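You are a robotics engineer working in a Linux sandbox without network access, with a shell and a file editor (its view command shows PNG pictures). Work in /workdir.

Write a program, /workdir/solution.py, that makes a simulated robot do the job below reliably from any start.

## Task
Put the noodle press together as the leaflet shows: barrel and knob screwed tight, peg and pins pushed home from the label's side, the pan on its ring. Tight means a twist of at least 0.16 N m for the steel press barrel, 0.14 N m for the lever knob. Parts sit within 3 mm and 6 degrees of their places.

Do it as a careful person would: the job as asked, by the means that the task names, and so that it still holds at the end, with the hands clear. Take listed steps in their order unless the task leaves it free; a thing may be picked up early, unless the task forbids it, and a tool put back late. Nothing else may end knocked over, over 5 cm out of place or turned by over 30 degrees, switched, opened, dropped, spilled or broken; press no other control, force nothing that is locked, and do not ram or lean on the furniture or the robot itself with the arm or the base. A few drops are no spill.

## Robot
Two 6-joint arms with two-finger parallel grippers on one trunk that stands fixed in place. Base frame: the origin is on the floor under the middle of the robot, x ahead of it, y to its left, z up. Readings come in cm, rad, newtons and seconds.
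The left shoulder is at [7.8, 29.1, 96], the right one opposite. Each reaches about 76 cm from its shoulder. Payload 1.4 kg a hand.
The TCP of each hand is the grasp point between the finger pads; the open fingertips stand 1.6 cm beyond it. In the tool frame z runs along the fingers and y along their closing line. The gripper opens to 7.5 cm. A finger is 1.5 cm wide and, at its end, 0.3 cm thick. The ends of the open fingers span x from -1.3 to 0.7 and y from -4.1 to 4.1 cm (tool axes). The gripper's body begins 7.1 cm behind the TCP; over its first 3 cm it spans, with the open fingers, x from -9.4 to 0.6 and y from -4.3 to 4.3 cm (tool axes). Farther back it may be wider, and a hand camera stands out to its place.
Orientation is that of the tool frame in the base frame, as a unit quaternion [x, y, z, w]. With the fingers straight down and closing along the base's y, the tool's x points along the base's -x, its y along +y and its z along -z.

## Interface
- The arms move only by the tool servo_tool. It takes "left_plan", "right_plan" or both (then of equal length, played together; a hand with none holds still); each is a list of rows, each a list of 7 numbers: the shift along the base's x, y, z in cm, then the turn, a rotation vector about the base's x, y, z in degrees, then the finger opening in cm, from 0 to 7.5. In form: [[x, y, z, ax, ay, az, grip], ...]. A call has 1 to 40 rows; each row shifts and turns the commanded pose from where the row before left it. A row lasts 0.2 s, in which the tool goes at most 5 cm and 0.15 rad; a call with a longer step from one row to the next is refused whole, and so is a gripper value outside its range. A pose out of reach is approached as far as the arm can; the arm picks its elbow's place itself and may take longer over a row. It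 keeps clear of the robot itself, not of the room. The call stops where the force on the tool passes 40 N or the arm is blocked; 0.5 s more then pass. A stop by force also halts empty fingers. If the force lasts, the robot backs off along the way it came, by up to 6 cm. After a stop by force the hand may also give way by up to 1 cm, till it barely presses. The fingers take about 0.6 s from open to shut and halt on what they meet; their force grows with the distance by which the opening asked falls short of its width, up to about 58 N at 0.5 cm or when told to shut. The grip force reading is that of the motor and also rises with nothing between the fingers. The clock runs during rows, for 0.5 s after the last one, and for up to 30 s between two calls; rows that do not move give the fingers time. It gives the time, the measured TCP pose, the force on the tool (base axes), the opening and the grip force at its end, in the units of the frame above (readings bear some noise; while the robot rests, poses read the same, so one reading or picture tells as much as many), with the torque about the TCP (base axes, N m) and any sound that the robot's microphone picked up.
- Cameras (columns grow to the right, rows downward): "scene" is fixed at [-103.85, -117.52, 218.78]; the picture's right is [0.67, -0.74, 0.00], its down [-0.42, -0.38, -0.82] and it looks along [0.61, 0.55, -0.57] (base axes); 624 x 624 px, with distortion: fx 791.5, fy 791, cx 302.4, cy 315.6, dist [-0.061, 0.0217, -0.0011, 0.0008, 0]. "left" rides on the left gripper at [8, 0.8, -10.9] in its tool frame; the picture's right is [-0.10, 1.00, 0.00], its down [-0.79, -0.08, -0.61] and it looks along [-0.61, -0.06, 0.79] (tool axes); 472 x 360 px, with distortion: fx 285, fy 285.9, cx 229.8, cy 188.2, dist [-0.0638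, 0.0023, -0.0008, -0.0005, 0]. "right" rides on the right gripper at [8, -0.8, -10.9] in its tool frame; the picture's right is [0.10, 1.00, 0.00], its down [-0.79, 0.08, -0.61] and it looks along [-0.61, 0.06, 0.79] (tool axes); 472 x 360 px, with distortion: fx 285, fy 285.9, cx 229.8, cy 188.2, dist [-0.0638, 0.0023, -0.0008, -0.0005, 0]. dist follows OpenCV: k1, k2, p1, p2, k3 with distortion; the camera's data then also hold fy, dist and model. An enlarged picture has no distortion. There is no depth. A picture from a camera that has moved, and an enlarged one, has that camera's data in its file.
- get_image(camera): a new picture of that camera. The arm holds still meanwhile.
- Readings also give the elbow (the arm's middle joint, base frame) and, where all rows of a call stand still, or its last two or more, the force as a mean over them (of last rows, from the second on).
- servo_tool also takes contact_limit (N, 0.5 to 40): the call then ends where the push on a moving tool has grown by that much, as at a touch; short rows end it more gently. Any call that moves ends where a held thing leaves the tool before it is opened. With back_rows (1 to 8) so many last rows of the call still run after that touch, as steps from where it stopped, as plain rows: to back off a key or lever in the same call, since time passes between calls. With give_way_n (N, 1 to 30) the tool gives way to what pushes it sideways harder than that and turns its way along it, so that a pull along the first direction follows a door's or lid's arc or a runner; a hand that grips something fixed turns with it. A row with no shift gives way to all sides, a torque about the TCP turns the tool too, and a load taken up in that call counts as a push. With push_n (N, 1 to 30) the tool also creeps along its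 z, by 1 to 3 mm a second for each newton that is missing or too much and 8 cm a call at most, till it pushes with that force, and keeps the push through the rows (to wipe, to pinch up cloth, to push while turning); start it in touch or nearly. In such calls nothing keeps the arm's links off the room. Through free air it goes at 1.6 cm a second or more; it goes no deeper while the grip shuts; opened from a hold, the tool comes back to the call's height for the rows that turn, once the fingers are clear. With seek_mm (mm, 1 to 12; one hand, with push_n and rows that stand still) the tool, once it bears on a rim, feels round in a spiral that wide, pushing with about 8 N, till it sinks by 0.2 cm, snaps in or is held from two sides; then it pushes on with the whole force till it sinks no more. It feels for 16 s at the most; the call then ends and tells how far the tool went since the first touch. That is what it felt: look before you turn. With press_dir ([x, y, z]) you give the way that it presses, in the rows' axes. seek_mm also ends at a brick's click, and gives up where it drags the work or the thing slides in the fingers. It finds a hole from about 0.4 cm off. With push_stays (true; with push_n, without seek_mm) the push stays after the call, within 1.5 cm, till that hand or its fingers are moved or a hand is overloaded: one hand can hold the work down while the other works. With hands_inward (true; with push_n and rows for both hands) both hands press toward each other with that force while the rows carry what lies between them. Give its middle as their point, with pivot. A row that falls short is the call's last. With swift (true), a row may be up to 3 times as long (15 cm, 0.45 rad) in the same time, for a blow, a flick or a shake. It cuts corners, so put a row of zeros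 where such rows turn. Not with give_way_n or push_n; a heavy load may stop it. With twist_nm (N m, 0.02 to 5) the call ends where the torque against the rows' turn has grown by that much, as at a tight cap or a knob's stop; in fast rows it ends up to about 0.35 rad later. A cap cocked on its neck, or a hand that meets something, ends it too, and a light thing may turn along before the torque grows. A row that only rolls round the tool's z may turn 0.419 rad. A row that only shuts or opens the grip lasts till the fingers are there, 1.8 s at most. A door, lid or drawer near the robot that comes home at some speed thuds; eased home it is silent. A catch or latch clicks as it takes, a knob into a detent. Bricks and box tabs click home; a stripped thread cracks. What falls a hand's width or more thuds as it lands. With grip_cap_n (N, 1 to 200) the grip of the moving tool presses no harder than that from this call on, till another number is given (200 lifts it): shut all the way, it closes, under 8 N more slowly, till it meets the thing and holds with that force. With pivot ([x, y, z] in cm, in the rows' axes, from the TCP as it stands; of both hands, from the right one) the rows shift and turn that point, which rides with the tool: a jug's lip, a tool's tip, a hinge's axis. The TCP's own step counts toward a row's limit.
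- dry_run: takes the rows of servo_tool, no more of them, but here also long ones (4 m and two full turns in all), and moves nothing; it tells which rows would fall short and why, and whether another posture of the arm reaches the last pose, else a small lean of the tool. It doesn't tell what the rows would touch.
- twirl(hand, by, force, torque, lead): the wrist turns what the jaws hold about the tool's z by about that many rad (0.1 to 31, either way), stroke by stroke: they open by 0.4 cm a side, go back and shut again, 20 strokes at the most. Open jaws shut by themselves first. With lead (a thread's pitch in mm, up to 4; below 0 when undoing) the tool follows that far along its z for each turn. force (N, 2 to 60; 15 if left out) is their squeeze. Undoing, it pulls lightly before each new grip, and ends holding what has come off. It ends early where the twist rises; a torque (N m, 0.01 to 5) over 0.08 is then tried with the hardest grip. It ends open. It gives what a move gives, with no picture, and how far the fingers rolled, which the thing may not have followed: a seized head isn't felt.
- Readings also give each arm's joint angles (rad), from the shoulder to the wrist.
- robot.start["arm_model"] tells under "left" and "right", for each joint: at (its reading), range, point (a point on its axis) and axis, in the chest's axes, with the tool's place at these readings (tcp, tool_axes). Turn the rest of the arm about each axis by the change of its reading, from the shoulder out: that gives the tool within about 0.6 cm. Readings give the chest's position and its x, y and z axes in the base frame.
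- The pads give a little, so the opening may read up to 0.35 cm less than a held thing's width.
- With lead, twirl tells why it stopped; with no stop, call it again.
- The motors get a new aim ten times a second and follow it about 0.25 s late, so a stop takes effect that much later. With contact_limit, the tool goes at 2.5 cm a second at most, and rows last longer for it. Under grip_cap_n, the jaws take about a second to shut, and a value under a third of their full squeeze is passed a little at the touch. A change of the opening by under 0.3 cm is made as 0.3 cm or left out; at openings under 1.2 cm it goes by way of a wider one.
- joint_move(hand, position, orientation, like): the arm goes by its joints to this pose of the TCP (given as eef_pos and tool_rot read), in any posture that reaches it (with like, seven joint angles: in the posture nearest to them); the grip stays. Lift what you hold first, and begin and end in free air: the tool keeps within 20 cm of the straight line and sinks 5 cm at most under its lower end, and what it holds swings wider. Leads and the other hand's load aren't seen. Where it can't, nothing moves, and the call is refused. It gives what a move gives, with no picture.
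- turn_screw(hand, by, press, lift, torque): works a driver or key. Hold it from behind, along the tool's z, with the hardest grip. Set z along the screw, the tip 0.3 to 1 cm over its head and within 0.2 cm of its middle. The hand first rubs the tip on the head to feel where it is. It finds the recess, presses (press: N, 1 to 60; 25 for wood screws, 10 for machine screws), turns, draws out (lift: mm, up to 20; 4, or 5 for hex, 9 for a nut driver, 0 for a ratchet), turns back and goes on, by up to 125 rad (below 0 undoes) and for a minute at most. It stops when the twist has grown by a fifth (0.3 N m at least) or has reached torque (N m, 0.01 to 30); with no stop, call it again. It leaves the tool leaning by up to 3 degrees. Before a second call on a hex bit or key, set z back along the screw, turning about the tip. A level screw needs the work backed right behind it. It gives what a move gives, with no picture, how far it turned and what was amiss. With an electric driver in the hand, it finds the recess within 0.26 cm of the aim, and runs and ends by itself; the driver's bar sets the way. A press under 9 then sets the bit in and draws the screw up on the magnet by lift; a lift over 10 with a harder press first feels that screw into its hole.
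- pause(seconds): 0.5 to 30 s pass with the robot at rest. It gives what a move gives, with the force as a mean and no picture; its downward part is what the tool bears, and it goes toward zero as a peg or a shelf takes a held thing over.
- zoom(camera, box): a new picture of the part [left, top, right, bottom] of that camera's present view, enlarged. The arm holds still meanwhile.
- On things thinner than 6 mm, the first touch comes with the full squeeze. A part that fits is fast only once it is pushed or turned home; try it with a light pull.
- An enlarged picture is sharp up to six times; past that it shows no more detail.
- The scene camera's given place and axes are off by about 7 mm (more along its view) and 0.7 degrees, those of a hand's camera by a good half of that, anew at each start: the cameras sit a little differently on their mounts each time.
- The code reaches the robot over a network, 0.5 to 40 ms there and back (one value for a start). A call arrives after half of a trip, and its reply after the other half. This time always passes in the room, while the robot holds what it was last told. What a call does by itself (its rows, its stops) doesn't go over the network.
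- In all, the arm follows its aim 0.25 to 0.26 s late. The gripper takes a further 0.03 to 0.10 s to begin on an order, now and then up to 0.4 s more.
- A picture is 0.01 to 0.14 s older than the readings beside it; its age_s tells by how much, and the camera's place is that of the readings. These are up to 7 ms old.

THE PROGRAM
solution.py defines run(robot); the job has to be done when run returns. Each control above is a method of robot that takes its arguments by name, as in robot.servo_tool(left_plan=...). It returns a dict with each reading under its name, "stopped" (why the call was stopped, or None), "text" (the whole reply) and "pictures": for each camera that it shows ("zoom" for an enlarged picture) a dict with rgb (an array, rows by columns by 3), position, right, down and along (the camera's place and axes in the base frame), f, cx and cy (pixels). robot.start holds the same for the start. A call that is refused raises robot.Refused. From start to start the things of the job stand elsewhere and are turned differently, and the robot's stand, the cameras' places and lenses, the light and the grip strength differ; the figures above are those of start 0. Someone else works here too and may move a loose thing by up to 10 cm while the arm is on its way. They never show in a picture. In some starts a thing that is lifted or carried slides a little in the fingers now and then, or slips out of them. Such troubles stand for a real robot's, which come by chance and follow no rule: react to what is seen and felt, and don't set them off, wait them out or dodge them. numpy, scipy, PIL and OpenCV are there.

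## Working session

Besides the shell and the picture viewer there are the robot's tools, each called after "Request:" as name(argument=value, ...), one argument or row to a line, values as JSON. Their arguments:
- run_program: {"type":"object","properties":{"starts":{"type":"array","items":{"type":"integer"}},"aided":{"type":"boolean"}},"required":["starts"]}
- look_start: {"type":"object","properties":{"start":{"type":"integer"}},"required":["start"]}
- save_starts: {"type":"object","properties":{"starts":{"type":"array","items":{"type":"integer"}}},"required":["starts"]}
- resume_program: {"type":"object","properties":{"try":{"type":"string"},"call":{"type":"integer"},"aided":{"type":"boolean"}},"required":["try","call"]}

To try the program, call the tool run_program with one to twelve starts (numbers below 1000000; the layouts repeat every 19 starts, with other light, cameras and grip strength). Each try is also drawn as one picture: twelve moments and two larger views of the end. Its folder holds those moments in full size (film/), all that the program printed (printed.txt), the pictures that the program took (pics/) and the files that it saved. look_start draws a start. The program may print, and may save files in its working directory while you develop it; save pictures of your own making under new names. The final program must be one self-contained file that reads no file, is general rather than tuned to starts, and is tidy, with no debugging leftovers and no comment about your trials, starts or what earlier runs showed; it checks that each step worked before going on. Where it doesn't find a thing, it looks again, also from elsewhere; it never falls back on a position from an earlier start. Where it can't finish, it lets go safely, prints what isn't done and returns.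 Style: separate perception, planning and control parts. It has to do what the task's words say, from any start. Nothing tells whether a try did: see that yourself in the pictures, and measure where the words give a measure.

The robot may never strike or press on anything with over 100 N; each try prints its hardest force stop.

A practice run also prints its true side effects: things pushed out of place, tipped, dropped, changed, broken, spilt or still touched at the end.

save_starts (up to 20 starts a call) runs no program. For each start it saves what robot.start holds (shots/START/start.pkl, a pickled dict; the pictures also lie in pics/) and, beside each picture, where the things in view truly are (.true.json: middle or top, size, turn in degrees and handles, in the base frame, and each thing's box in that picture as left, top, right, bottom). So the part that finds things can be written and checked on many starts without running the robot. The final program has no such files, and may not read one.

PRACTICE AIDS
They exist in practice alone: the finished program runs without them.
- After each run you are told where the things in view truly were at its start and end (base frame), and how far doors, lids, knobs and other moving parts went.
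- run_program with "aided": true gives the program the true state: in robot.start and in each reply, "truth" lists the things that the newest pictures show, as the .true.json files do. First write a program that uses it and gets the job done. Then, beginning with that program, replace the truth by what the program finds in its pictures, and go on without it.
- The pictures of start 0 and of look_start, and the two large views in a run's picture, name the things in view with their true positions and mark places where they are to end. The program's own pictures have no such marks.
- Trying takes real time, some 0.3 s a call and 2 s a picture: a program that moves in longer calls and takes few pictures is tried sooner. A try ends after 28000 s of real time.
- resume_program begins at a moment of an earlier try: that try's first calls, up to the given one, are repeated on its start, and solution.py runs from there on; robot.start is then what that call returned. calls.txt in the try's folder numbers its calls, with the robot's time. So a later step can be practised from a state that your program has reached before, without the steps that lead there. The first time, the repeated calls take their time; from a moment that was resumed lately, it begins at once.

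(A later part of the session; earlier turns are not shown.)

```bash
cd /workdir && cat src/f_control.py
```

```text
# ======================================================================================
# Control
# ======================================================================================

STIFFNESS = np.array([80.0, 80.0, 80.0, 10.0, 10.0, 10.0])
DEAD_BAND = np.array([0.006, 0.020, 0.014, 0.016, 0.016, 0.011])
JOINT_SETS = np.array(list(itertools.product((0.0, 1.0), repeat=6)))[1:]


class Arm:
    """One arm's state. Each joint trails its aim by a bias and, either way, by its friction.

    The doubt that the robot's commanded pose still matches the aim grows with each move."""

    def __init__(self, hand, reply):
        self.hand, self.calibration = hand, Calibration(hand)
        self.bias, self.friction, self.heading = np.zeros(6), DEAD_BAND.copy(), np.zeros(6)
        self.grip, self.aim, self.pressing = 7.5, None, np.zeros(6)
        self.held, self.held_width, self.weight, self.doubt = None, 0.0, 0.0, 0.0
        self.tool_read = self.read = self.width = self.stance = None
        self.note(reply)
        self.camera = inv(forward(hand, self.read)) @ camera_pose(reply["pictures"][hand])

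    def note(self, reply):
        hand = self.hand
        tool = frame(Rotation.from_quat(reply[hand + "_tool_rot"]).as_matrix(), reply[hand + "_eef_pos"])
        self.width, self.torque = reply[hand + "_grip_width"], np.array(reply[hand + "_torque"])
        self.force = np.array(reply.get(hand + "_mean force", reply[hand + "_contact_force"]))
        read, trust = np.delete(reply[hand + "_joint angles"], 2), np.repeat([0.07, 1.0], 3)
        slopes = jacobian(hand, read) * trust[:, None]
        miss = pose_error(forward(hand, read), tool) * trust
        self.read, self.tool_read = read + np.linalg.solve(slopes.T @ slopes + 0.7 * np.eye(6), slopes.T @ miss), tool
        if self.aim is None:
            self.aim = self.read.copy()
        self.stance = Stance(self.calibration, self.read, self.strain(), self.width)

    def strain(self):
        return np.clip(2 * (self.aim - self.read - self.bias) / self.friction, -1, 1)

    def joints(self):
        return self.stance.joints()

    def tool(self):
        return self.calibration.forward(self.joints())

    def holds(self):
        return self.width > 0.3 * self.held_width

    def yield_to(self, q, force, torque=np.zeros(3), point=np.zeros(3)):
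        """How far the aims have to lead for the tool to exert a force (N) and torque (N m)."""
        return jacobian(self.hand, q, point).T @ np.r_[np.asarray(force) / 100, torque] / STIFFNESS

    def wrench(self, force, point):
        """A force at a point on the tool, as a force and a torque about the TCP."""
        return np.r_[force, np.cross(self.tool()[:3, :3] @ point, force) / 100]

    def lead(self, q):
        """What the aims need beyond friction to keep the arm at q with its load."""
        if self.held is None:
            return self.bias
        middle = apply(self.held.local(), self.held.shape.middle)
        return self.bias + self.yield_to(q, self.weight * Z, point=middle)

    def aims_along(self, path, wrenches=np.zeros(6)):
        """Aims for rows of true joint angles and of wrenches; a joint that need not move keeps its aim."""
        aims, aim, reached = [], self.aim - self.pressing, self.joints()
        wrenches = np.broadcast_to(wrenches, np.shape(path))
        self.heading = np.zeros(6)
        for i, q in enumerate(path):
            ahead = path[min(i + 2, len(path) - 1)] - reached
            moves = (np.abs(ahead) > 0.0012) | (self.heading * (q - reached) > 0)
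            self.heading = np.where(moves, np.sign(np.where(np.abs(q - reached) > 0.002, q - reached, ahead)), self.heading)
            wanted = self.calibration.read_joints(q, self.heading) + self.lead(q) + self.friction * self.heading
            aim, reached = np.where(moves, wanted, aim), np.where(moves, q, reached)
            self.pressing = self.yield_to(q, wrenches[i, :3], wrenches[i, 3:]) if wrenches[i].any() else np.zeros(6)
            aims.append(aim + self.pressing)
        return np.array(aims)

    def learn(self, before):
        """After a move through free air, correct bias and friction by how far the joints trail."""
        trail = self.aim - self.read - self.lead(self.joints()) - self.friction * self.heading
        stuck = np.abs(self.read - before) < 0.0015
        self.doubt += 2.0 * (np.abs(trail * self.heading) > 0.012 + DEAD_BAND).any()
        trail = np.clip(trail + 0.002 * stuck * self.heading, -0.02, 0.02) * np.abs(self.heading)
        self.bias = np.clip(self.bias + 0.45 * trail, -1.5 * DEAD_BAND, 1.5 * DEAD_BAND)
        self.friction = np.clip(self.friction + 0.15 * trail * self.heading, 0.4 * DEAD_BAND, 2 * DEAD_BAND)

    def rest_aim(self):
        return self.read + self.lead(self.joints())


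def rows_between(a, b, grip):
    step = pose_error(a, b)
    count = int(max(norm(step[:3]) / 4.8, norm(step[3:]) / 0.145)) + 1
    return [[*map(float, step[:3] / count), *map(float, step[3:] / count / DEG), float(grip)]] * count


def paced(hand, corners, speed):
    """Joint angles for each row along a path that slows down at its corners."""
    path = []
    for a, b in zip(corners, corners[1:]):
        tools = forward(hand, np.linspace(a, b, 9))
        steps = np.array([pose_error(s, t) for s, t in zip(tools, tools[1:])])
        rows = max(8 * norm(steps[:, :3]).max() / 4.0, 8 * norm(steps[:, 3:]).max() / 0.125, np.abs(b - a).max() / 0.12)
        count = int(rows / speed + 2.5)
        pace = np.minimum(np.minimum(np.arange(count), np.arange(count)[::-1]) + 1, 3)
        path += list(a + np.outer(np.cumsum(pace) / pace.sum(), b - a))


class Rig:
    """The robot: both arms and the cameras."""

    def __init__(self, robot):
        self.robot = robot
        self.arms = {hand: Arm(hand, robot.start) for hand in HANDS}
        self.scene_mount = Unknown(spread6((0.8, 0.8, 1.5), 0.8))

    def other(self, arm):
        return self.arms[HANDS[1 - HANDS.index(arm.hand)]]

    def note(self, reply):
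        for arm in self.arms.values():
            arm.note(reply)

    def as_picture(self, data, camera):
        stances = {hand: arm.stance for hand, arm in self.arms.items()}
        if camera == "scene":
            return Picture(data, camera, stances, self.scene_mount)
        arm = self.arms[camera]
        return Picture(data, camera, stances, arm.calibration.mount, forward(camera, arm.read))

    def picture(self, camera, box=None):
        if box is None:
            reply, name = self.robot.get_image(camera=camera), camera
        else:
            reply, name = self.robot.zoom(camera=camera, box=[int(v) for v in box]), "zoom"
        return self.as_picture(reply["pictures"][name], camera)

    def close_up(self, picture, point, span=15.0):
        """An enlarged part of a picture that has just been taken, about span cm wide around a point."""
        seen = apply(inv(picture.pose()), point)
        half = np.clip(span / 2 * picture.focal[0] / seen[2], 60, 150) * picture.size / picture.size[0]
        middle = np.clip(picture.project(seen), half, picture.size - half)
        return self.picture(picture.camera, np.r_[middle - half, middle + half])

    def play(self, aims, rest=0, **stops):
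        """Send rows of joint aims to one arm or both. A stop raises Halted."""
        plans = {}
        for arm, joints in aims.items():
            joints = np.clip(np.vstack([arm.aim, joints]), JOINT_LOW + 0.005, JOINT_HIGH - 0.005)
            tools, arm.aim = forward(arm.hand, joints), joints[-1]
            arm.doubt += np.abs(np.diff(joints, axis=0)).max(1).sum() / 6
            plans[arm] = [row for a, b in zip(tools, tools[1:]) for row in rows_between(a, b, arm.grip)]
        length = max(len(rows) for rows in plans.values()) + rest
        for arm, rows in plans.items():
            rows += [[0.0] * 6 + [float(arm.grip)]] * (length - len(rows))
        for i in range(0, length, 40):
            reply = self.robot.servo_tool(**{arm.hand + "_plan": rows[i:i + 40] for arm, rows in plans.items()}, **stops)
            self.note(reply)
            if reply["stopped"]:
                for arm in self.arms.values():
                    arm.aim, arm.pressing, arm.doubt = arm.read.copy(), np.zeros(6), 2.0
                raise Halted(str(reply["stopped"]))

    def set_aim(self, arm, aim):
        """Rows only shift the commanded pose; a move by the joints sets it outright."""
        tool = forward(arm.hand, aim)
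        with contextlib.suppress(self.robot.Refused):
            reply = self.robot.joint_move(hand=arm.hand, position=tool[:3, 3].tolist(), like=np.insert(aim, 2, 0).tolist(),
                                          orientation=Rotation.from_matrix(tool[:3, :3]).as_quat().tolist())
            say("set_aim", arm.hand, (1e3 * (aim - arm.read)).round(), (1e3 * (aim - np.delete(reply[arm.hand + "_joint angles"], 2))).round())
            arm.aim, arm.pressing, arm.doubt = aim, np.zeros(6), 2.0 * bool(reply["stopped"])
            self.note(reply)

    def follow(self, paths, free=True):
        """Move along rows of true joint angles; free says that nothing is being touched."""
        before = {arm: arm.read for arm in paths}
        self.play({arm: arm.aims_along(path) for arm, path in paths.items()}, rest=int(free))
        for arm in paths:
            if arm.held and not arm.holds():
                raise Halted("the %s has slipped out" % arm.held.kind)
            if free:
                arm.learn(before[arm])

    def travel(self, arm, corners):
        """A long move through free air."""
        arm.bias = 0.5 * arm.bias
        if arm.doubt >= 2:
            self.set_aim(arm, arm.rest_aim())
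        self.follow({arm: paced(arm.hand, corners, 0.75 if arm.held else 1.0)})
        if arm.doubt >= 1 and np.abs(arm.joints() - corners[-1]).max() < 0.12:
            self.set_aim(arm, arm.aim)
        if np.abs(arm.joints() - corners[-1]).max() > 0.06:
            raise Halted("the %s arm has not arrived" % arm.hand)

    def line(self, arm, targets, pace=1.2):
        """True joint angles along straight lines of the tool, at most pace cm a row."""
        tools = [arm.tool()]
        for target in targets:
            step = pose_error(tools[-1], target)
            count = int(max(norm(step[:3]), 15 * norm(step[3:])) / pace + 1.5)
            t = np.arange(1, count + 1) / count
            tools += [blend(tools[-1], target, share) for share in 0.6 * t + 0.2 * (1 - np.cos(np.pi * t))]
        path = arm.calibration.inverse(np.array(tools[1:]))
        if np.isnan(path).any():
            raise Stuck("out of the %s arm's reach" % arm.hand)
        return path

    def glide(self, arm, *targets, pace=1.2, free=True):
        self.follow({arm: self.line(arm, targets, pace)}, free)

    def settle(self, arm, target, point=np.zeros(3), within=0.1, angle=1.0, axis=Z, along=0.15, tries=8):
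        """Bring a point on the tool to its target by nudging the joints that help most."""
        scale = np.eye(6) / np.repeat([within, angle * DEG], 3)
        scale[:3, :3] += np.outer(axis, axis) * (1 / along - 1 / within)
        for attempt in range(tries + 1):
            miss = scale @ pose_error(arm.tool(), target, point)
            if norm(miss) < 1 + 0.07 * attempt or attempt == tries:
                return norm(miss)
            slopes = scale @ jacobian(arm.hand, arm.joints(), point) * JOINT_SETS[:, None]
            steps = np.linalg.pinv(slopes) @ miss
            jerks = (0.0025 + 0.0015 * (steps * arm.strain() <= 0)) * JOINT_SETS
            expected = norm(miss - (slopes @ steps[..., None])[..., 0]) ** 2 + ((slopes * jerks[:, None]) ** 2).sum((1, 2))
            expected += 3 * (np.abs(steps) < 0.0015).sum(1, where=JOINT_SETS > 0)
            goal = arm.joints() + steps[expected.argmin()]
            self.follow({arm: np.linspace(arm.joints(), goal, 2 + int(np.abs(steps[expected.argmin()]).max() / 0.03))[1:]})

    def nudge(self, arm, step):
        """Shift the joints' aims, whether or not the joints have followed so far."""
        self.play({arm: arm.aim + np.outer([0.5, 1.0], step)})

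    def press(self, moves, **stops):
        """Move along rows of true joint angles against something that takes the given wrenches."""
        self.play({arm: arm.aims_along(path, wrenches) for arm, (path, wrenches) in moves.items()}, rest=1, **stops)

    def set_grip(self, arm, width):
        arm.grip = width
        self.play({arm: [arm.aim]})
        if width > 0 and abs(arm.width - width) > 0.4:
            self.play({arm: [arm.aim]}, rest=2)

    def relax(self, *arms):
        """Take the aims back to where the arms are, so that they press on nothing."""
        self.play({arm: np.linspace(arm.aim, arm.rest_aim(), 3 + int(np.abs(arm.aim - arm.read).max() / 0.05))[1:]
                   for arm in arms})
        for arm in arms:
            arm.pressing = np.zeros(6)
```

```bash
cd /workdir && sed -n 1,330p src/e_plan.py
```

```text
# ======================================================================================
# Planning 1: clearance and paths
# ======================================================================================

TRUNK = (Shape().box(-12, 17, -46, 46, 76, 86, edges=False).box(-8, 5, -6, 6, 60, 150, edges=False)
         .box(0, 12.5, 24, 36, 85, 97, edges=False).box(0, 12.5, -36, -24, 85, 97, edges=False)
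         .box(-9, 12, -13, 13, 142, 162, edges=False))
FINE, FREE = 0.1, 2.0
ROOM = 0.07


class Stuck(Exception):
    """A step that did not work out."""


class Halted(Stuck):
    """A move that the robot ended early."""


class Space:
    """The clearance of one arm, and of what it carries, from everything else."""

    def __init__(self, arm, solids, other, width, load=None):
        self.hand, self.calibration, self.other, self.width = arm.hand, arm.calibration, other, width
        self.solids = [(shape, inv(pose), apply(pose, shape.middle), pad) for shape, pose, pad in solids]
        self.riding = hand_balls(width)
        self.riding[-len(HAND_BALLS):, 3] += 0.4
        self.outer = len(self.riding) - 2
        if load is not None:
            self.riding = np.vstack([self.riding, np.c_[load, np.zeros(len(load))]])

    def joints(self, tools):
        return self.calibration.inverse(tools)

    def room(self, q):
        return joint_room(q - self.calibration.offsets.value)

    def gaps(self, q, bench=True):
        """The least gap for each set of joint angles; gaps over 4 cm count as 4."""
        flat = np.reshape(q, (-1, 6))
        gaps = [self._gaps(flat[i:i + 400], bench) for i in range(0, len(flat), 400)]
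        return np.concatenate(gaps + [np.zeros(0)]).reshape(np.shape(q)[:-1])

    def _gaps(self, q, bench):
        centres, radii = self.calibration.balls(q, self.riding)
        riders = len(self.riding)
        own = norm(centres[:, self.outer:riders, None] - centres[:, None, riders + 3:]) - radii[riders + 3:]
        least = np.minimum((own - radii[self.outer:riders, None]).min((1, 2)) + 1.0, 4.0)
        centres, radii = centres[:, :-3], radii[:-3] + 0.8 * (np.arange(len(radii) - 3) >= riders)
        gaps = centres[..., 2] - radii - BENCH if bench else np.full(centres.shape[:2], 4.0)
        squares = (centres ** 2).sum(-1)
        for shape, back, middle, pad in self.solids:
            near = squares - 2 * centres @ middle + middle @ middle < (shape.radius + radii + pad + 4) ** 2
            if near.any():
                found = shape.distance(apply(back, centres[near])) - radii[np.nonzero(near)[1]] - pad
                gaps[near] = np.minimum(gaps[near], found)
        if self.other is not None:
            balls, sizes = self.other
            apart = np.sqrt(np.maximum(squares[..., None] - 2 * centres @ balls.T + (balls ** 2).sum(1), 0))
            gaps = np.minimum(gaps, (apart - sizes).min(-1) - radii - 0.6)
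        return np.minimum(gaps.min(1), least)


def straight(a, b, step=0.035):
    return np.linspace(a, b, 2 + int(np.abs(b - a).max() / step))


def find_path(space, start, goal, margin=FREE, tries=500):
    """Corner points of a free path in joint space: two trees grow till they meet."""
    ends = np.array([start, goal])
    end_gaps, end_room = space.gaps(ends) - 0.15, np.minimum(space.room(ends), 0.03) - 1e-6

    def free_part(a, b):
        q = straight(a, b)
        away = np.abs(q[:, None] - ends).max(-1)
        need = np.minimum((end_gaps + 7 * np.maximum(away - 0.04, 0)).min(1), margin)
        bad = (space.gaps(q) < need) | (space.room(q) < end_room.min())
        return q[:bad.argmax()] if bad.any() else q

    def is_free(a, b):
        return len(free_part(a, b)) == len(straight(a, b))

    if not end_gaps[1] > -0.5:
        raise Stuck("no room for the %s arm" % space.hand)
    if is_free(start, goal):
        return [start, goal]
    random = np.random.default_rng(1)
    trees = [[[start]], [[goal]]]
    for tree, end in zip(trees, ends):
        tool = space.calibration.forward(end)
        for way in (Z, -tool[:3, 2], (Z - tool[:3, 2]) / 2):
            branch = [end]
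            for q in space.joints(np.array([moved(tool, d * way) for d in (3, 6, 10, 14, 18)])):
                if np.isnan(q).any() or not is_free(branch[-1], q):
                    break
                branch = branch + [q]
                tree.append(branch)
    for i in range(tries):
        near, far = (tree[random.integers(len(tree))][-1] for tree in trees[::1 - 2 * (i % 2)])
        target = near + random.uniform(-0.2, 0.6) * (far - near)
        target = target + (0, -0.2, -0.1, 0.1, 0, 0) + random.normal(size=6) * (0.08 + 0.08 * (i // 2 % 7))
        target = np.clip(target, JOINT_LOW + 0.15, JOINT_HIGH - 0.15)
        for tree in trees[::1 - 2 * (i % 2)]:
            branch = min(tree, key=lambda b: norm(b[-1] - target))
            part = free_part(branch[-1], target)
            if len(part) < 3:
                break
            target = part[-1]
            tree.append(branch + [target])
        if norm(trees[0][-1][-1] - trees[1][-1][-1]) < 1e-9:
            path = trees[0][-1] + trees[1][-1][-2::-1]
            for _ in range(2):
                dense = [start] + [q for a, b in zip(path, path[1:]) for q in np.linspace(a, b, 4)[1:]]
                path, at = [start], 0
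                while at < len(dense) - 1:
                    at = next((k for k in range(len(dense) - 1, at + 1, -1) if is_free(dense[at], dense[k])), at + 1)
                    path.append(dense[at])
            return path
    raise Stuck("no free path for the %s arm" % space.hand)


def backed(tools, distance):
    return moved(tools, -distance * tools[..., :3, 2])


def bench_gaps(tools, width):
    """How far the hand stays above the bench."""
    balls = hand_balls(2.0)
    lowest = ((balls[:, :3] @ tools[..., 2, :3, None])[..., 0] - balls[:, 3]).min(-1)
    return tools[..., 2, 3] + lowest - np.abs(tools[..., 2, 1]) * (width - 2.0) / 2 - BENCH


def way_costs(space, ways, leeway=0.0):
    """Costs of ways (n x k tool poses); infinite where one is out of reach or not clear.

    The first and the last pose need not be met closely, so they may lie nearer to the joints' ends."""
    q = space.joints(ways)
    room = (space.room(q) + np.r_[0.06, np.zeros(q.shape[1] - 2), 0.06]).min(1) + min(0.15 * leeway, 0.04)
    good = (room > ROOM) & (np.abs(np.diff(np.nan_to_num(q), axis=1)).max((1, 2), initial=0) < 0.9)
    good &= bench_gaps(ways, space.width).min(1) + leeway > FINE
    costs = np.full(len(ways), np.inf)
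    gaps = space.gaps(q[good], False).min(1, initial=4.0) + leeway
    costs[good] = np.where(gaps > FINE, 0.5 / (np.maximum(gaps, 0) + 0.4) + 0.15 / np.minimum(room[good], 0.4), np.inf)
    return costs


# ======================================================================================
# Planning 2: grasps, and the ways of the parts into the press (in the stand's frame)
# ======================================================================================

def around(count):
    return [np.array([np.cos(a), np.sin(a), 0.0]) for a in np.arange(count) * np.pi / count]


# Holds: the point between the pads, the closing line, the width there, how far the fingers
# may reach below that point, and a cost.
HOLDS = {
    "stand": [((-9.5, 0, 17.0), Y, 1.8, 9.0, 0.0), ((-9.72, 0, 17.0), X, 3.55, 9.0, 2.0)],
    "die": [((0, 0, z), u, 4.8, dip, cost) for u in around(6)[1::2] for z, dip, cost in ((1.4, 0.4, 0.5), (0.9, 0.6, 0.0))],
    "barrel": [((0, 0, 3.5), u, 4.58, 9.0, 0.0) for u in around(12)],
    "plunger": [((0, 0, 9.0), Y, 3.5, 9.0, 0.0)] + [((0, 0, z), u, 3.5, 9.0, 0.5) for u in around(8) for z in (4.0, 6.0)],
    "upright": [((0, 0, 16.0), Y, 1.6, 0.9, 0.3), ((0, 0, 14.0), Y, 1.6, 9.0, 0.0), ((0, 0, 10.0), Y, 1.6, 9.0, 0.2),
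                ((0, 0, 13.6), X, 4.0, 9.0, 0.3), ((0, 0, 10.0), X, 4.0, 9.0, 0.5)],
    "lever": [((x, 0, 1.4), Y, 1.8, 1.0, cost) for x, cost in ((-1.2, 0.0), (-3.3, 0.2), (-5.0, 0.7), (4.0, 1.0))],
    "head": [((0, 0, 1.0), X, 4.2, 0.7, 0.0)] + [((0, y, 1.0), X, 4.2, 0.7, 0.6) for y in (-2.0, 2.0)],
    "knob": [((0, 0, 2.4), u, 3.2, 9.0, 0.0) for u in around(12)],
    "pan": [((0, y, 3.1), X, 1.6, 1.0, cost) for y, cost in ((-7.0, 0.0), (-8.5, 0.3), (-10.0, 0.8))],
    "pin": [((0, y, 0), X, 1.6, 0.55, cost) for y, cost in ((-1.1, 0.0), (-1.6, 0.2))],
    "peg": [((0, y, 0), X, 1.6, 0.55, cost) for y, cost in ((-1.1, 0.0), (-1.6, 0.2))],
}

# Holds that only serve to move a part on the bench.
MAKESHIFTS = {
    "die": [((0, 0, 0.85), u, 5.45, 9.0, 2.0) for u in around(6)[::2]],
    "barrel": [((0, 0, 2.5), u, 4.58, 9.0, 2.0) for u in around(12)],
    "lever": [((x, 0, 1.3), Z, 2.6, 0.3, 2.0) for x in (-1.2, -3.3)],
    "head": [((0, 0, 1.45), Y, 1.7, 0.45, 2.0)],
    "pan": [(4.95 * side * u + 3.2 * Z, u, 0.6, 9.0, 3.0) for u in around(6) for side in (1, -1)],
}
PRESS_POINTS = {"lever": [(10.0, 0, 1.65), (-12.5, 0, 2.6)], "pan": [(0, -6.5, 3.7)], "head": [(0, 1.8, 1.0), (0, -1.8, 1.0)]}


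def goal_poses(kind, pose):
    """The ways to put a part down. An upset one may go on its side first; the lever may tip back by itself."""
    poses = rest_poses(kind) + [resting(kind, (0, side, -1)) for side in (0.5, -0.5) if kind == "lever"]
    like = SYMMETRY[kind][::len(SYMMETRY[kind]) // 8 + 1]
    halfway = [p @ turned for p in poses[1:] for turned in like if pose[2, 2] < min(p[2, 2] + 0.1, 0.8)]
    return poses[:1] + sorted(halfway, key=lambda p: -p[2, 2])


class Grasps:
    """All grasps of a kind of part: tool poses in its frame, widths and costs.

    Bold grasps are more finely spaced, and on narrow holds the hand may lean sideways."""

    def __init__(self, kind, down, bold):
        found, bottom = [], (np.vstack(SHAPES[kind].hulls) @ down).max()
        for (point, closing, width, dip, cost), tilt, side in itertools.product(
                HOLDS[kind] + MAKESHIFTS.get(kind, []), np.arange(-180, 180, 10 / 3 if bold else 10) * DEG, (1, -1)):
            z = turn(closing, tilt)[:3, :3] @ -Z
            axes = np.array([np.cross(side * closing, z), side * closing, z]).T
            low = down @ axes
            if low[2] > -0.1 and abs(low[1]) < 0.2:
                middle, corner = np.array([0, 0, 0.4]), np.array([0.8 * np.clip(3 * low[0], -1, 1), 0, 1.6])
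                excess = 0.8 * abs(low[0]) + 1.2 * low[2] - min(dip, bottom - down @ point - 0.25)
                contact = middle + (corner - middle) * max(excess, 0) / max((corner - middle) @ low, 0.1)
                pose = frame(axes, -axes @ contact)
                balls = hand_balls(width)[-len(HAND_BALLS) if width < 1 else 0:]
                centres = apply(shift(*point) @ pose, balls[:, :3] - np.reshape((0, 1.5, 3), (3, 1, 1)) * Z)
                if (SHAPES[kind].distance(centres) - balls[:, 3]).min() > -0.2:
                    for lean in (0, -10, 10, -20, 20)[:1 + 2 * bold * ((1 < width < 2) + (kind in DRIVEN))]:
                        leaning = shift(*point) @ turn(unit(np.cross(closing, down)), lean * DEG) @ pose
                        found.append((leaning, width, cost + 0.5 * (1 - low[2]) + 0.1 * abs(lean)))
        self.poses, self.widths, self.costs = (np.array([grasp[i] for grasp in found]) for i in range(3))
        self.poses = self.poses.reshape(-1, 4, 4)


def opening(width):
    return min(width + 2.2, 7.5)


SYMMETRY = {"die": turns(Z, 6), "barrel": turns(Z, 24), "knob": turns(Z, 24), "plunger": turns(Z, 2),
            "upright": turns(Z, 2), "head": turns(Z, 2), "pin": turns(Y, 12), "peg": turns(Y, 12),
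            "lever": turns(Z, 1), "pan": turns(Z, 1)}


class Step:
    """A part's way into the press: it waits at the first pose, hovers, enters, and ends at the last.

    The guides are the parts that it enters; an opener is a stage of the way that comes before.
    It meets the rim with a lean (degrees) about the stand's length.
    At the end it is pressed firm (N) and shifted snug (cm), then the fingers part by the opening."""

    def __init__(self, name, kind, seat, entry, guides=(), hover=0.5, aside=(0, 0, 0), tip=(0, 0, 0), opener=None,
                 lean=0.0, firm=4.0, snug=(0, 0, 0), opening=0.9, tolerance=0.26):
        self.name, self.kind, self.guides, self.tip, self.hover = name, kind, guides, np.array(tip, float), hover
        self.firm, self.snug, self.opening, self.tolerance = firm, np.array(snug, float), opening, tolerance
        self.middle = np.zeros(3) if kind in DRIVEN else SHAPES[kind].middle * (0, 0, 1)
        self.seat, self.depth = shift(*seat), norm(entry)
        self.inward = -np.array(entry) / self.depth
        self.way = np.array([moved(self.seat, offset) for offset in
                             (entry - 2.2 * self.inward + aside, entry - hover * self.inward, np.divide(entry, 2), 0.0)])
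        self.way[:2] = self.way[:2] @ shift(0, 0.015 * lean, 0) @ turn(X, -lean * DEG)
        self.stages = [opener, self] if opener else [self]
        self.route = np.concatenate([opener.way[:3], self.way[1:]]) if opener else self.way

    def liking(self, grasps):
        """Extra costs of grasps for this step."""
        fit = (grasps.costs < 2) & ((grasps.poses[:, 2, 2] < -0.999) | (self.kind not in SCREWED))
        return np.where(fit, 0.0, np.inf) + (self.kind in DRIVEN) * 1.5 * (1 - grasps.poses[:, 1, 2])


SCREWED, DRIVEN = ("barrel", "knob"), ("peg", "pin")
UPRIGHTS = ["first upright", "second upright"]
STEPS = [
    Step("die", "die", (4, 0, 10.6), (0, 0, 0.8)),
    Step("barrel", "barrel", (4, 0, 12.3), (0, 0, 0.8), hover=1.0),
    Step("plunger", "plunger", (4, 0, 10.9), (0, 0, 6.4)),
    Step("first upright", "upright", (-9.5, 1.8, 8.4), (0, 0, 3.0), aside=(0, 1.8, -0.7), lean=2.0),
    Step("second upright", "upright", (-9.5, -1.8, 8.4), (0, 0, 3.0), aside=(0, -1.8, -0.7), lean=-2.0),
    Step("peg", "peg", (-9.5, -4.0, 9.9), (0, -8.4, 0), tip=(0, 8.4, 0)),
    Step("lever", "lever", (3.25, 0, 18.4), (0, 0, 2.6), ["plunger"], tip=(0.75, 0, 0), snug=(-0.25, 0, 0),
         opener=Step("lever's end", "lever", (3.25, 0, 22.0), (0, 0, 3.4), UPRIGHTS, tip=(-12.4, 0, 0), firm=0)),
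    Step("pivot pin", "pin", (-9.5, -2.6, 19.7), (0, -5.6, 0), ["second upright"], tip=(0, 5.6, 0)),
    Step("fork pin", "pin", (4.0, -1.75, 19.7), (0, -5.6, 0), ["plunger"], tip=(0, 5.6, 0)),
    Step("head block", "head", (-9.5, 0, 23.4), (0, 0, 2.0), UPRIGHTS),
    Step("knob", "knob", (15.7, 0, 20.0), (0, 0, 1.0), ["lever"], hover=1.0),
    Step("pan", "pan", (4, 0, 1.6), (0, 0, 0.1), hover=0.7, aside=(0, -11.0, -1.5), firm=0, opening=3.0, tolerance=0.19),
]

# Where the other hand backs the press against a peg or pin: the face's y, the fingers' opening
# and the turns of their closing line about the pin, from upright, in degrees.
BACKINGS = {"peg": (4.0, 2.4, np.arange(0, 360, 15)), "pivot pin": (2.6, 2.4, np.arange(0, 360, 15)),
            "fork pin": (0.9, 4.6, (75, 90, 105, 255, 270, 285))}


# ======================================================================================
# Planning 3: views, transfers and the moving of the stand
# ======================================================================================

WORK_POSE = np.array([42.0, 24.0, -160 * DEG])
PARKED = np.array([-0.95, 0.0, 1.65, 1.3, 1.57, 0.0])


def bench_ways(tools):
    """Tool poses of a pick from the bench: waiting, nearing, gripping, lifted."""
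    return np.stack([backed(tools, 5.5), backed(tools, 2.5), tools, moved(tools, 3.5 * Z)], -3)


def basis(first, hint):
    first = first / norm(first)[:, None]
    second = np.cross(first, hint)
    second /= norm(second)[:, None]
    return np.stack([first, second, np.cross(first, second)], -1)


def footprint_gaps(places, points):
    """Distances from points to the stand's base for rows of (x, y, yaw)."""
    d = points[None, :, :2] - places[:, None, :2]
    c, s = np.cos(places[:, 2:]), np.sin(places[:, 2:])
    local = np.stack([d[..., 0] * c + d[..., 1] * s, d[..., 1] * c - d[..., 0] * s], -1)
    return norm(np.maximum(np.abs(local) - (15, 7.5), 0))


def place_of(pose):
    return np.r_[pose[:2, 3], yaw_of(pose)]


def bench_poses(places):
    poses = np.tile(np.eye(4), (len(places), 1, 1))
    c, s = np.cos(places[:, 2]), np.sin(places[:, 2])
    poses[:, 0, 0], poses[:, 0, 1], poses[:, 1, 0], poses[:, 1, 1] = c, -s, s, c
    poses[:, :2, 3], poses[:, 2, 3] = places[:, :2], BENCH
    return poses


def sliding_wrenches(poses, points):
    """The forces (N), and torques (N m) about the given points, that slide the stand through its poses."""
    feet = np.array([apply(pose, at_height(oblong(-15, 15, -7.5, 7.5), 0)) for pose in poses])
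    forces = 1.0 * unit(np.gradient(feet, axis=0) * (1, 1, 0) + 1e-9)
    return np.hstack([forces.sum(1), np.cross(feet - points[:, None], forces).sum(1) * (0, 0, 0.01)])


class Transfer:
    """Which arm takes a part and how; spot is set where it only goes to another place on the bench."""

    def __init__(self, body, arm, grasp, width, cost, spot=None):
        self.body, self.arm, self.grasp, self.width, self.cost, self.spot = body, arm, grasp, width, cost, spot
```

```bash
cd /workdir && sed -n 330,714p src/e_plan.py
```

```text
        self.body, self.arm, self.grasp, self.width, self.cost, self.spot = body, arm, grasp, width, cost, spot


class Planner:
    def __init__(self, room, arms):
        self.room, self.arms = room, arms
        self.random = np.random.default_rng(0)
        self.known_grasps = {}
        self.unrest = 0.0

    def partner(self, arm):
        return self.arms[HANDS[1 - HANDS.index(arm.hand)]]

    def space(self, arm, width, but=(), other=None, load=False, unseen=True):
        """The other arm is taken to be at the given joint angles; if there are none, parked."""
        partner = self.partner(arm)
        riding = hand_balls(partner.width)
        if partner.held:
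            skin = apply(partner.held.local(), partner.held.shape.skin)
            riding = np.vstack([riding, np.c_[skin, np.full(len(skin), 0.5)]])
        centres, radii = partner.calibration.balls(np.reshape(PARKED if other is None else other, (-1, 6)), riding)
        balls = centres.reshape(-1, 3), np.tile(radii, len(centres))
        carried = apply(arm.held.local(), arm.held.shape.skin) if load and arm.held else None
        unknown = [(UNSEEN, np.eye(4), 0.0)] if self.room.missing and unseen else []
        return Space(arm, self.room.solids(but) + [(TRUNK, np.eye(4), 0.0)] + unknown, balls, width, carried)

    def path(self, arm, goal, other):
        """A path with as wide a berth as can be had; a load gets more, as it may slide in the fingers."""
        space = self.space(arm, max(arm.width, arm.grip), other=other, load=True)
        for margin in (3.5, FREE) if arm.held else (FREE,):
            try:
                return find_path(space, arm.joints(), goal, margin, tries=120)
            except Stuck:
                pass
        return find_path(space, arm.joints(), goal, margin=1.2)

    def view(self, arm, points, distances=(15, 30), shun=(), but=(), other=None, lowest=12, roam=False):
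        """Joint angles from which the arm's camera sees the points, across the shunned directions."""
        n, target = 8000, points.mean(0)
        rise, side = self.random.uniform(lowest, 80, n) * DEG, self.random.uniform(0, 2 * np.pi, n)
        out = np.c_[np.cos(rise) * np.cos(side), np.cos(rise) * np.sin(side), np.sin(rise)]
        distance = self.random.uniform(*distances, n)
        bearing = self.random.uniform((-0.25, -0.36, 1), (0.25, -0.2, 1), (n, 3))
        cameras = np.tile(np.eye(4), (n, 1, 1))
        cameras[:, :3, :3] = basis(-out, self.random.normal(size=(n, 3))) @ np.swapaxes(basis(bearing, X), 1, 2)
        cameras[:, :3, 3] = target + distance[:, None] * out
        space = self.space(arm, arm.width, other=other)
        q = space.joints(cameras @ inv(arm.camera))
        costs = distance / 30 + 0.25 * np.abs(q - arm.joints()).max(1) + sum(1.5 * (out @ u) ** 2 for u in shun)
        if roam:
            costs -= 0.6 * np.minimum(np.abs(q - arm.joints())[:, 3:], 1.3).sum(1)
        order = np.flatnonzero(space.room(q) > 0.1)
        solids = [(b.shape, b.pose()) for b in self.room.bodies if b not in but and not isinstance(b.carrier, Arm)]
        partner = self.partner(arm)
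        screens = [partner.calibration.balls(at, hand_balls(partner.width)) for at in ([PARKED] if other is None else other[:2])]
        for point in points:
            eyes = cameras[order, :3, 3] + 1.2 * self.random.normal(size=(3, len(order), 3))
            costs[order] += 6 / len(points) * hidden_from(point, eyes.reshape(-1, 3), solids, screens).reshape(3, -1).mean(0)
        order = order[np.argsort(costs[order])]
        for batch in np.array_split(order, len(order) // 100 + 1):
            free = batch[space.gaps(q[batch]) > FREE + 0.4]
            if len(free):
                return q[free[0]]
        raise Stuck("no view for the %s camera" % arm.hand)

    def survey(self, arm, points, count):
        """Joint angles of views that together show points on the bench from several sides."""
        space = self.space(arm, 0)
        q = self.random.uniform((-0.7, -0.6, 0.6, -1.3, 0.6, -1.7), (1.2, 1.0, 2.3, 1.4, 2.5, 1.7), (40000, 6))
        cameras = arm.calibration.forward(q) @ arm.camera
        q = q[(cameras[:, 2, 2] < -0.6) & (cameras[:, 2, 3] > BENCH + 24) & (cameras[:, 2, 3] < BENCH + 52)][:2500]
        q = q[space.gaps(q) > FREE + 0.4][:700]
        cameras = arm.calibration.forward(q) @ arm.camera
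        rays = points - cameras[:, None, :3, 3]
        ranges = norm(rays)
        rays /= ranges[..., None]
        u, v, w = np.moveaxis(rays @ cameras[:, :3, :3], -1, 0)
        worth = (np.abs(u) < 0.74 * w) & (v > -0.58 * w) & (v < 0.3 * w) & (np.abs(u) > 0.7 * (v + 0.16 * w))
        worth = worth * np.clip(45 / ranges, 0, 1) ** 2 * np.clip(-2.5 * rays[..., 2] - 0.9, 0, 1)
        chosen, novelty = [], np.ones(worth.shape)
        for _ in range(count):
            i = (worth * novelty).sum(1).argmax()
            novelty *= 1 - worth[i] * (0.45 + 0.55 * np.exp(-norm(rays - rays[i]) ** 2 / 0.15))
            chosen.append(q[i])
        tour = [arm.joints()]
        while chosen:
            tour.append(chosen.pop(int(norm(np.array(chosen) - tour[-1]).argmin())))
        return tour[1:]

    def grasps(self, kind, pose, bold=False):
        down = np.round(-pose[2, :3] * 4) / 4
        key = (kind, bold, *down)
        if key not in self.known_grasps:
            self.known_grasps[key] = Grasps(kind, -Z if down[2] < -0.9 else -pose[2, :3], bold)
        return self.known_grasps[key]

    def costs(self, arm, ways, widths, but=(), snug=False, leeway=0.0):
        """Costs of ways for open fingers; snug fingers are open by just enough to let go."""
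        costs = np.full(len(ways), np.inf)
        for width in set(widths):
            space = self.space(arm, width + 0.7 if snug else opening(width), but)
            costs[widths == width] = way_costs(space, ways[widths == width], leeway=leeway)
        return costs

    def pick_costs(self, arm, body, grasps, leeway=0.0):
        costs = grasps.costs + self.unrest * self.random.random(len(grasps.costs))
        return costs + self.costs(arm, bench_ways(body.pose() @ grasps.poses), grasps.widths, [body], leeway=leeway)

    def seat_costs(self, arm, step, body, poses, widths, stand, leeway=0.0):
        """Costs of taking a part into the press, for each grasp and each of the part's like turns."""
        held = (SYMMETRY[step.kind][None] @ poses[:, None]).reshape(-1, 4, 4)
        ways = (stand @ step.route)[None] @ held[:, None]
        ways = np.concatenate([ways, backed(ways[:, -1:], 3.5)], 1)
        costs = self.costs(arm, ways, np.repeat(widths, len(SYMMETRY[step.kind])), [body], True, leeway)
        if step.kind in SCREWED:
            costs += np.nan_to_num(2 - SIDE[arm.hand] * arm.calibration.inverse(ways[:, 1])[:, 5])
        return costs.reshape(len(poses), -1)

    def roll_range(self, arm, tool, width, but):
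        """How far the tool can roll back and on about its own z."""
        angles, space = np.arange(-45, 46) * 0.1, self.space(arm, width, but)
        q = space.joints(np.array([tool @ turn(Z, a) for a in angles]))
        good = space.room(q) > 0.1
        good[good] = space.gaps(q[good]) > FINE
        good[1:] &= np.abs(np.diff(np.nan_to_num(q), axis=0)).max(1) < 0.5
        return -0.1 * np.cumprod(good[44::-1]).sum(), 0.1 * np.cumprod(good[46:]).sum()

    def backing(self, arm, step, other):
        """A tool pose with the fingertips on the far face, either side of a pin, and their point of touch."""
        stand, options = self.room.stand.pose(), []
        face, width, spins = BACKINGS[step.name]
        far = shift(step.seat[0, 3], face, step.seat[2, 3])
        for spin, tilt in itertools.product(np.array(spins) * DEG, np.arange(-50, 51, 10) * DEG):
            touch = np.array([0.8 * np.clip(-6 * tilt, -1, 1), 0, 1.6])
            options.append((stand @ far @ turn(Y, spin) @ turn(X, np.pi / 2) @ turn(Y, tilt) @ shift(*-touch), touch))
        tools, inward = np.array([tool for tool, _ in options]), stand[:3, :3] @ step.inward
        space = self.space(arm, width, other=other)
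        costs = way_costs(space, np.stack([moved(tools, d * inward) for d in (4.0, 0.7, 2.0)], 1))
        pusher = apply(self.partner(arm).calibration.forward(other[-1]), HAND_BALLS[:, :3])
        for i in np.flatnonzero(np.isfinite(costs)):
            levers = jacobian(arm.hand, space.joints(tools[i]), options[i][1])[:3].T @ inward
            costs[i] += 0.1 * norm(levers[3:]) + 10 / (norm(apply(tools[i], HAND_BALLS[:, :3])[:, None] - pusher).min() - 3)
        if not np.isfinite(costs.min()):
            raise Stuck("no room to back the press")
        return options[costs.argmin()]

    def direct(self, body, step):
        """The best way to take a part from where it lies straight into the press, or None."""
        best, grasps = None, self.grasps(body.kind, body.pose())
        for arm in self.arms.values():
            costs = self.pick_costs(arm, body, grasps) + step.liking(grasps)
            few = np.argsort(costs)[:min(np.isfinite(costs).sum(), 1200 // len(SYMMETRY[step.kind]))]
            if len(few):
                costs = costs[few] + self.seat_costs(arm, step, body, grasps.poses[few], grasps.widths[few],
                                                     self.room.stand.pose()).min(1)
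                i = few[costs.argmin()]
                if costs.min() < (best.cost if best else np.inf):
                    best = Transfer(body, arm, grasps.poses[i], grasps.widths[i], costs.min())
        return best

    def mending(self, body, step):
        """The best grasp of a part that is in the press."""
        grasps, options = self.grasps(body.kind, np.eye(4)), []
        costs = grasps.costs + step.liking(grasps) + self.unrest * self.random.random(len(grasps.costs))
        few = np.flatnonzero(np.isfinite(costs))
        for arm in self.arms.values():
            found = costs[few, None] + self.seat_costs(arm, step, body, grasps.poses[few], grasps.widths[few], self.room.stand.pose())
            i, k = np.unravel_index(found.argmin(), found.shape)
            options.append(Transfer(body, arm, SYMMETRY[body.kind][k] @ grasps.poses[few[i]], grasps.widths[few[i]], found.min()))
        best = min(options, key=lambda t: t.cost)
        if np.isinf(best.cost):
            raise Stuck("no way to take the %s again" % step.name)
        return best

    def blockers(self, body):
        """The loose parts that lie in the way of the best grasp of a part."""
        grasps = self.grasps(body.kind, body.pose(), bold=True)
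        near = [b for b in self.room.loose() if b is not body and norm(b.middle() - body.middle()) < 18 + b.shape.radius]
        ways, options = bench_ways(body.pose() @ grasps.poses), []
        for arm in self.arms.values():
            costs = grasps.costs + self.costs(arm, ways, grasps.widths, [body] + near)
            few = np.argsort(costs)[:min(np.isfinite(costs).sum(), 60)]
            hits = {b: np.isinf(self.costs(arm, ways[few], grasps.widths[few], [body] + [o for o in near if o is not b]))
                    for b in near}
            for k, i in enumerate(few):
                blocking = [b for b in near if hits[b][k]]
                options.append((costs[i] + 3 * len(blocking), blocking))
        return min(options, key=lambda o: o[0], default=(0, []))[1]

    def spots(self, body, rest, keep_out, shunned):
        """Free poses for a part on the bench, and a cost for each."""
        places = np.c_[self.random.choice(self.room.bench, 3500), self.random.uniform(-np.pi, np.pi, 3500)]
        poses = bench_poses(places) @ shift(*-apply(rest, body.shape.middle)[:2], 0) @ rest
        skin = body.shape.skin[np.unique(np.round(apply(rest, body.shape.skin)[:, :2] / 1.5), axis=0, return_index=True)[1]]
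        points = skin @ np.swapaxes(poses[:, :3, :3], 1, 2) + poses[:, None, :3, 3]
        taken = [apply(b.pose(), b.shape.skin)[:, :2] for b in self.room.bodies if b is not body]
        gaps = cKDTree(np.vstack(taken + [self.room.off_bench])).query(points[..., :2], distance_upper_bound=8)[0].min(1)
        good = np.flatnonzero(gaps > 2.8)
        room = footprint_gaps(keep_out, points[good].reshape(-1, 3)).min(0).reshape(len(good), -1).min(1, initial=9)
        for other in shunned:
            room[norm(points[good, :, :2] - other.middle()[:2]).min(1, initial=99) < 12] = 0
        good, room = good[room > 3.0], room[room > 3.0]
        return poses[good], 3 / np.minimum(gaps[good], 8) + 3 / room

    def relay(self, body, step, keep_out, shunned=(), leeway=0.0):
        """The best way to put a part down elsewhere, so that it can go on from there, or None."""
        transfers = (self.relay_as(body, rest, step, keep_out, shunned, leeway) for rest in goal_poses(body.kind, body.pose()))
        return next(filter(None, transfers), None)

    def relay_as(self, body, rest, step, keep_out, shunned, leeway):
        spots, spot_costs = self.spots(body, rest, keep_out, shunned)
        if not len(spots):
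            return None

        def prospects(arm, poses, widths, costs, leeway):
            costs = np.where(bench_gaps(spots[0] @ poses, widths + 2.2) + leeway > FINE, costs, np.inf)
            few = np.argsort(costs)[:min(np.isfinite(costs).sum(), 40)]
            space = self.space(arm, 0)
            room = space.room(space.joints(bench_ways(spots[:, None] @ poses[few])[..., (0, 2, 3), :, :]))
            room = (room + (0.06, 0, 0.06)).min(-1)
            rough = np.where(room > ROOM, costs[few] + 0.15 / np.clip(room, ROOM, 0.4), np.inf)
            return arm, poses[few], widths[few], costs[few], leeway, rough

        def checked(planner, arms, spot):
            options = [(np.inf, None, None, None)]
            for arm, poses, widths, costs, leeway, rough in arms:
                top = np.argsort(rough[spot])[:min(np.isfinite(rough[spot]).sum(), 8)]
                found = planner.costs(arm, bench_ways(spots[spot] @ poses[top]), widths[top], [body], leeway=leeway)
                options += [(cost, arm, poses[i], widths[i]) for cost, i in zip(costs[top] + found, top)]
            return min(options, key=lambda o: o[0])

        arms = self.arms.values()
        if isinstance(body.carrier, Arm):
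            puts = [prospects(body.carrier, inv(body.local())[None], np.array([body.carrier.held_width]), np.zeros(1), 0.6)]
        else:
            now = self.grasps(body.kind, body.pose(), leeway > 0)
            puts = [prospects(a, now.poses, now.widths, self.pick_costs(a, body, now, leeway), leeway) for a in arms]
        if not any(np.isfinite(p[-1]).any() for p in puts):
            return None
        later, future = self.grasps(body.kind, rest), self.future(step, self.room.loose())
        righting = np.where(bench_gaps(shift(0, 0, BENCH) @ rest_poses(body.kind)[0] @ later.poses, 2.0) > FINE, later.costs, np.inf)
        takes = [prospects(a, later.poses, later.widths, self.work_costs(a, step) if rest[2, 2] > 0.88 else righting, 0.0)
                 for a in arms]
        put, take = (np.min([p[-1].min(1, initial=np.inf) for p in side], 0) for side in (puts, takes))
        idle = 30 + norm(spots[:, :2, 3] - (38, 10)) / 4
        rough, best = spot_costs + put + np.minimum(take, idle), None
        for spot in np.argsort(rough)[:min(np.isfinite(rough).sum(), 60)]:
            if best and best.cost < rough[spot] + 0.4:
                break
            cost, arm, grasp, width = checked(self, puts, spot)
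            cost += spot_costs[spot] + min(checked(future, takes, spot)[0], idle[spot])
            if cost < (best.cost if best else np.inf):
                best = Transfer(body, arm, grasp, width, cost, spots[spot])
        return best

    def slide(self, body):
        """An arm, its tool's poses and its point of touch to draw a low part nearer with the fingertips."""
        pose = body.pose()
        if body.kind not in PRESS_POINTS or pose[2, 2] < 0.9:
            return None
        skin, tips = apply(pose, body.shape.skin)[:, :2], hand_balls(0.0)
        others = [apply(b.pose(), b.shape.skin)[:, :2] for b in self.room.bodies if b is not body]
        taken, options = cKDTree(np.vstack(others)), []
        for arm, top in itertools.product(self.arms.values(), apply(pose, PRESS_POINTS[body.kind])):
            bearing, space = np.arctan2(*(top - arm_base(arm.hand))[1::-1]), self.space(arm, 0, [body])
            tools = np.array([turn(Z, bearing + yaw * DEG) @ turn(Y, (180 - tilt) * DEG) @ turn(Z, roll * DEG)
                              for yaw in (-15, 0, 15) for tilt in range(10, 71, 5) for roll in (0, -20, 20, -45, 45, -90, 90)])
            touches = np.clip(-3 * tools[:, 2, :3], -1, 1) * (0.75, 0.3, 0) + 1.6 * Z
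            tools[:, :3, 3] = top - (tools[:, :3, :3] @ touches[..., None])[..., 0]
            clear = [(body.shape.distance(apply(inv(pose) @ tool, tips[:, :3])) - tips[:, 3]).min() > -0.15 for tool in tools]
            for aside, length in itertools.product(range(-60, 61, 20), (4, 7, 10, 13)):
                pull = -length * turn(Z, bearing + aside * DEG)[:3, 0]
                gap = taken.query(skin + np.linspace(0.2, 1, 8)[:, None, None] * pull[:2])[0].min()
                ways = np.stack([moved(tools, d) for d in (3 * Z, 0 * Z, pull / 2, pull, pull + 3 * Z)], 1)
                costs = way_costs(space, ways) + 2 * tools[:, 2, 2] + 3 / (min(gap, 3) + 0.2) - 0.3 * length * np.cos(aside * DEG)
                costs = np.where(clear, costs, np.inf)
                options.append((costs.min(), arm, ways[costs.argmin()], touches[costs.argmin()]))
        best = min(options, key=lambda o: o[0])
        return best[1:] if np.isfinite(best[0]) else None

    def work_pose(self):
        """Where the stand will be for the steps to come."""
        return self.room.stand.pose() if self.stand_is_placed() else on_bench(*WORK_POSE)

    def stand_is_placed(self):
        off, slack = place_of(self.room.stand.pose()) - WORK_POSE, 2 if self.room.seated else 1
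        return UPRIGHTS[0] in self.room.seated or norm(off[:2]) < 2 * slack and abs(wrap(off[2])) < 6 * DEG * slack

    def future(self, step, parts=()):
        """A planner for the time of a step: the press as it will then stand, the fixtures and some loose parts."""
        room, stand = Room(), self.work_pose()
        earlier = [(s.kind, stand @ s.seat) for s in STEPS[:STEPS.index(step)]]
        room.obstacles = self.room.obstacles + [(SHAPES[kind], pose, 0.0) for kind, pose in [("stand", stand)] + earlier]
        room.bodies, room.missing = [b for b in self.room.bodies if b.kind in FIXTURES or b in parts], []
        return Planner(room, self.arms)

    def work_costs(self, arm, step):
        """What each grasp will cost at the press."""
        grasps = self.grasps(step.kind, np.eye(4))
        costs = grasps.costs + step.liking(grasps)
        few = np.flatnonzero(np.isfinite(costs))
        costs[few] += self.future(step).seat_costs(arm, step, None, grasps.poses[few], grasps.widths[few],
                                                   self.work_pose()).min(1)
        return costs

    def shadowed(self):
        """The parts that can be taken now but will be out of reach behind the press."""
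        found = []
        for body in self.room.loose():
            future = self.future([s for s in STEPS if s.kind == body.kind][-1])
            grasps = self.grasps(body.kind, body.pose())
            now, later = (sum(np.isfinite(p.pick_costs(arm, body, grasps)).sum() for arm in self.arms.values())
                          for p in (self, future))
            found += [body] * bool(now and later < min(now, 2))
        return found

    def strokes(self, places, first_only=False):
        """Split a route of the stand into stretches, each within reach of one grasp."""
        grasps = self.grasps("stand", np.eye(4))
        balls = hand_balls(6.0)
        usable = [i for i, grasp in enumerate(grasps.poses) if grasp[2, 2] < -0.6 and all(
            (b.shape.distance(apply(inv(b.local()) @ grasp, balls[:, :3])) > balls[:, 3] + 1).all()
            for b in self.room.seated.values())]
        tools = bench_poses(places)[:, None] @ grasps.poses[usable]
        options = []
        for arm in self.arms.values():
            space = self.space(arm, 0)
            q = space.joints(tools)
            fits = space.room(q) > 0.13
            ends = fits & (space.room(space.joints(backed(tools, 5.5))) > ROOM)
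            options += [(arm, i, fits[:, k], ends[:, k]) for k, i in enumerate(usable) if ends[:, k].any()]
        strokes, at = [], 0
        while at < len(places) - 1:
            reach = []
            for arm, i, fits, ends in options:
                run = np.flatnonzero(np.cumprod(fits[at:]) * ends[at:] * ends[at])
                run = run[run <= 7] if grasps.widths[i] > 3 else run
                if len(run) and run[-1] > 0:
                    reach.append((run[-1] - 6 * grasps.costs[i], at + run[-1], arm, i))
            for _, end, arm, i in sorted(reach, key=lambda r: -r[0]):
                way = bench_poses(places[at:end + 1]) @ grasps.poses[i]
                way = np.concatenate([backed(way[:1], 5.5), way, backed(way[-1:], 5.5)])
                press = [self.room.stand, *self.room.seated.values()]
                space = self.space(arm, opening(grasps.widths[i]), press + self.room.loose() * (not first_only))
                if space.gaps(space.joints(way)).min() > 0.8:
                    strokes.append((Transfer(self.room.stand, arm, grasps.poses[i], grasps.widths[i], 0), places[at:end + 1]))
                    break
            else:
                return None
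            at = len(places) if first_only else end
        return strokes

    def stand_route(self):
        """The cheapest route of the stand to its working pose, and the parts that lie in its way."""
        start = place_of(self.room.stand.pose())
        fixed = np.vstack([np.zeros((0, 2))] + [apply(b.pose(), b.shape.skin)[:, :2]
                                                for b in self.room.bodies if b.kind in FIXTURES])
        edge = cKDTree(self.room.off_bench)
        fixed = fixed[norm(fixed - (46, 22)) < 38]
        fixed = fixed[np.unique(np.round(fixed / 1.5), axis=0, return_index=True)[1]]
        parts = {b: apply(b.pose(), b.shape.skin[::3]) for b in self.room.loose()}
        berth = min(2.0, footprint_gaps(start[None], fixed).min(initial=9) - 0.3)
        swing = wrap(WORK_POSE[2] - start[2])
        routes = []
        for _ in range(400):
            end = np.r_[WORK_POSE[:2], start[2] + (swing if self.random.random() < 0.8 else swing - np.sign(swing) * 2 * np.pi)]
            shares = np.sort(self.random.uniform(-0.3, 1.3, (2, 3)).clip(0, 1), 0)
            aside = np.r_[self.random.normal(size=2) * self.random.uniform(0, 7), 0]
            corners = np.vstack([start, start + shares * (end - start) + aside, end])
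            lengths = norm(np.diff(corners, axis=0) * (1, 1, 15))
            places = np.vstack([start] + [np.linspace(a, b, 2 + int(n / 1.5))[1:]
                                          for a, b, n in zip(corners, corners[1:], lengths)])
            if footprint_gaps(places, fixed).min(initial=9) > berth and edge.query(places[:, :2])[0].min() > 10:
                gaps = {b: footprint_gaps(places, points).min(1) for b, points in parts.items()}
                blocking = [b for b, g in gaps.items() if g.min() < min(2.5 + (b.kind == "upright"), g[0] - 0.2)]
                routes.append((len(blocking) + lengths.sum() / 25, places, blocking))
        best = None
        for cost, places, blocking in sorted(routes, key=lambda r: r[0])[:40]:
            if best is None or cost + 0.7 < best[0]:
                strokes = self.strokes(places)
                if strokes and (best is None or cost + 0.7 * len(strokes) < best[0]):
                    best = cost + 0.7 * len(strokes), places, blocking
        if best is None:
            raise Stuck("no route for the stand")
        return best[1:]
```

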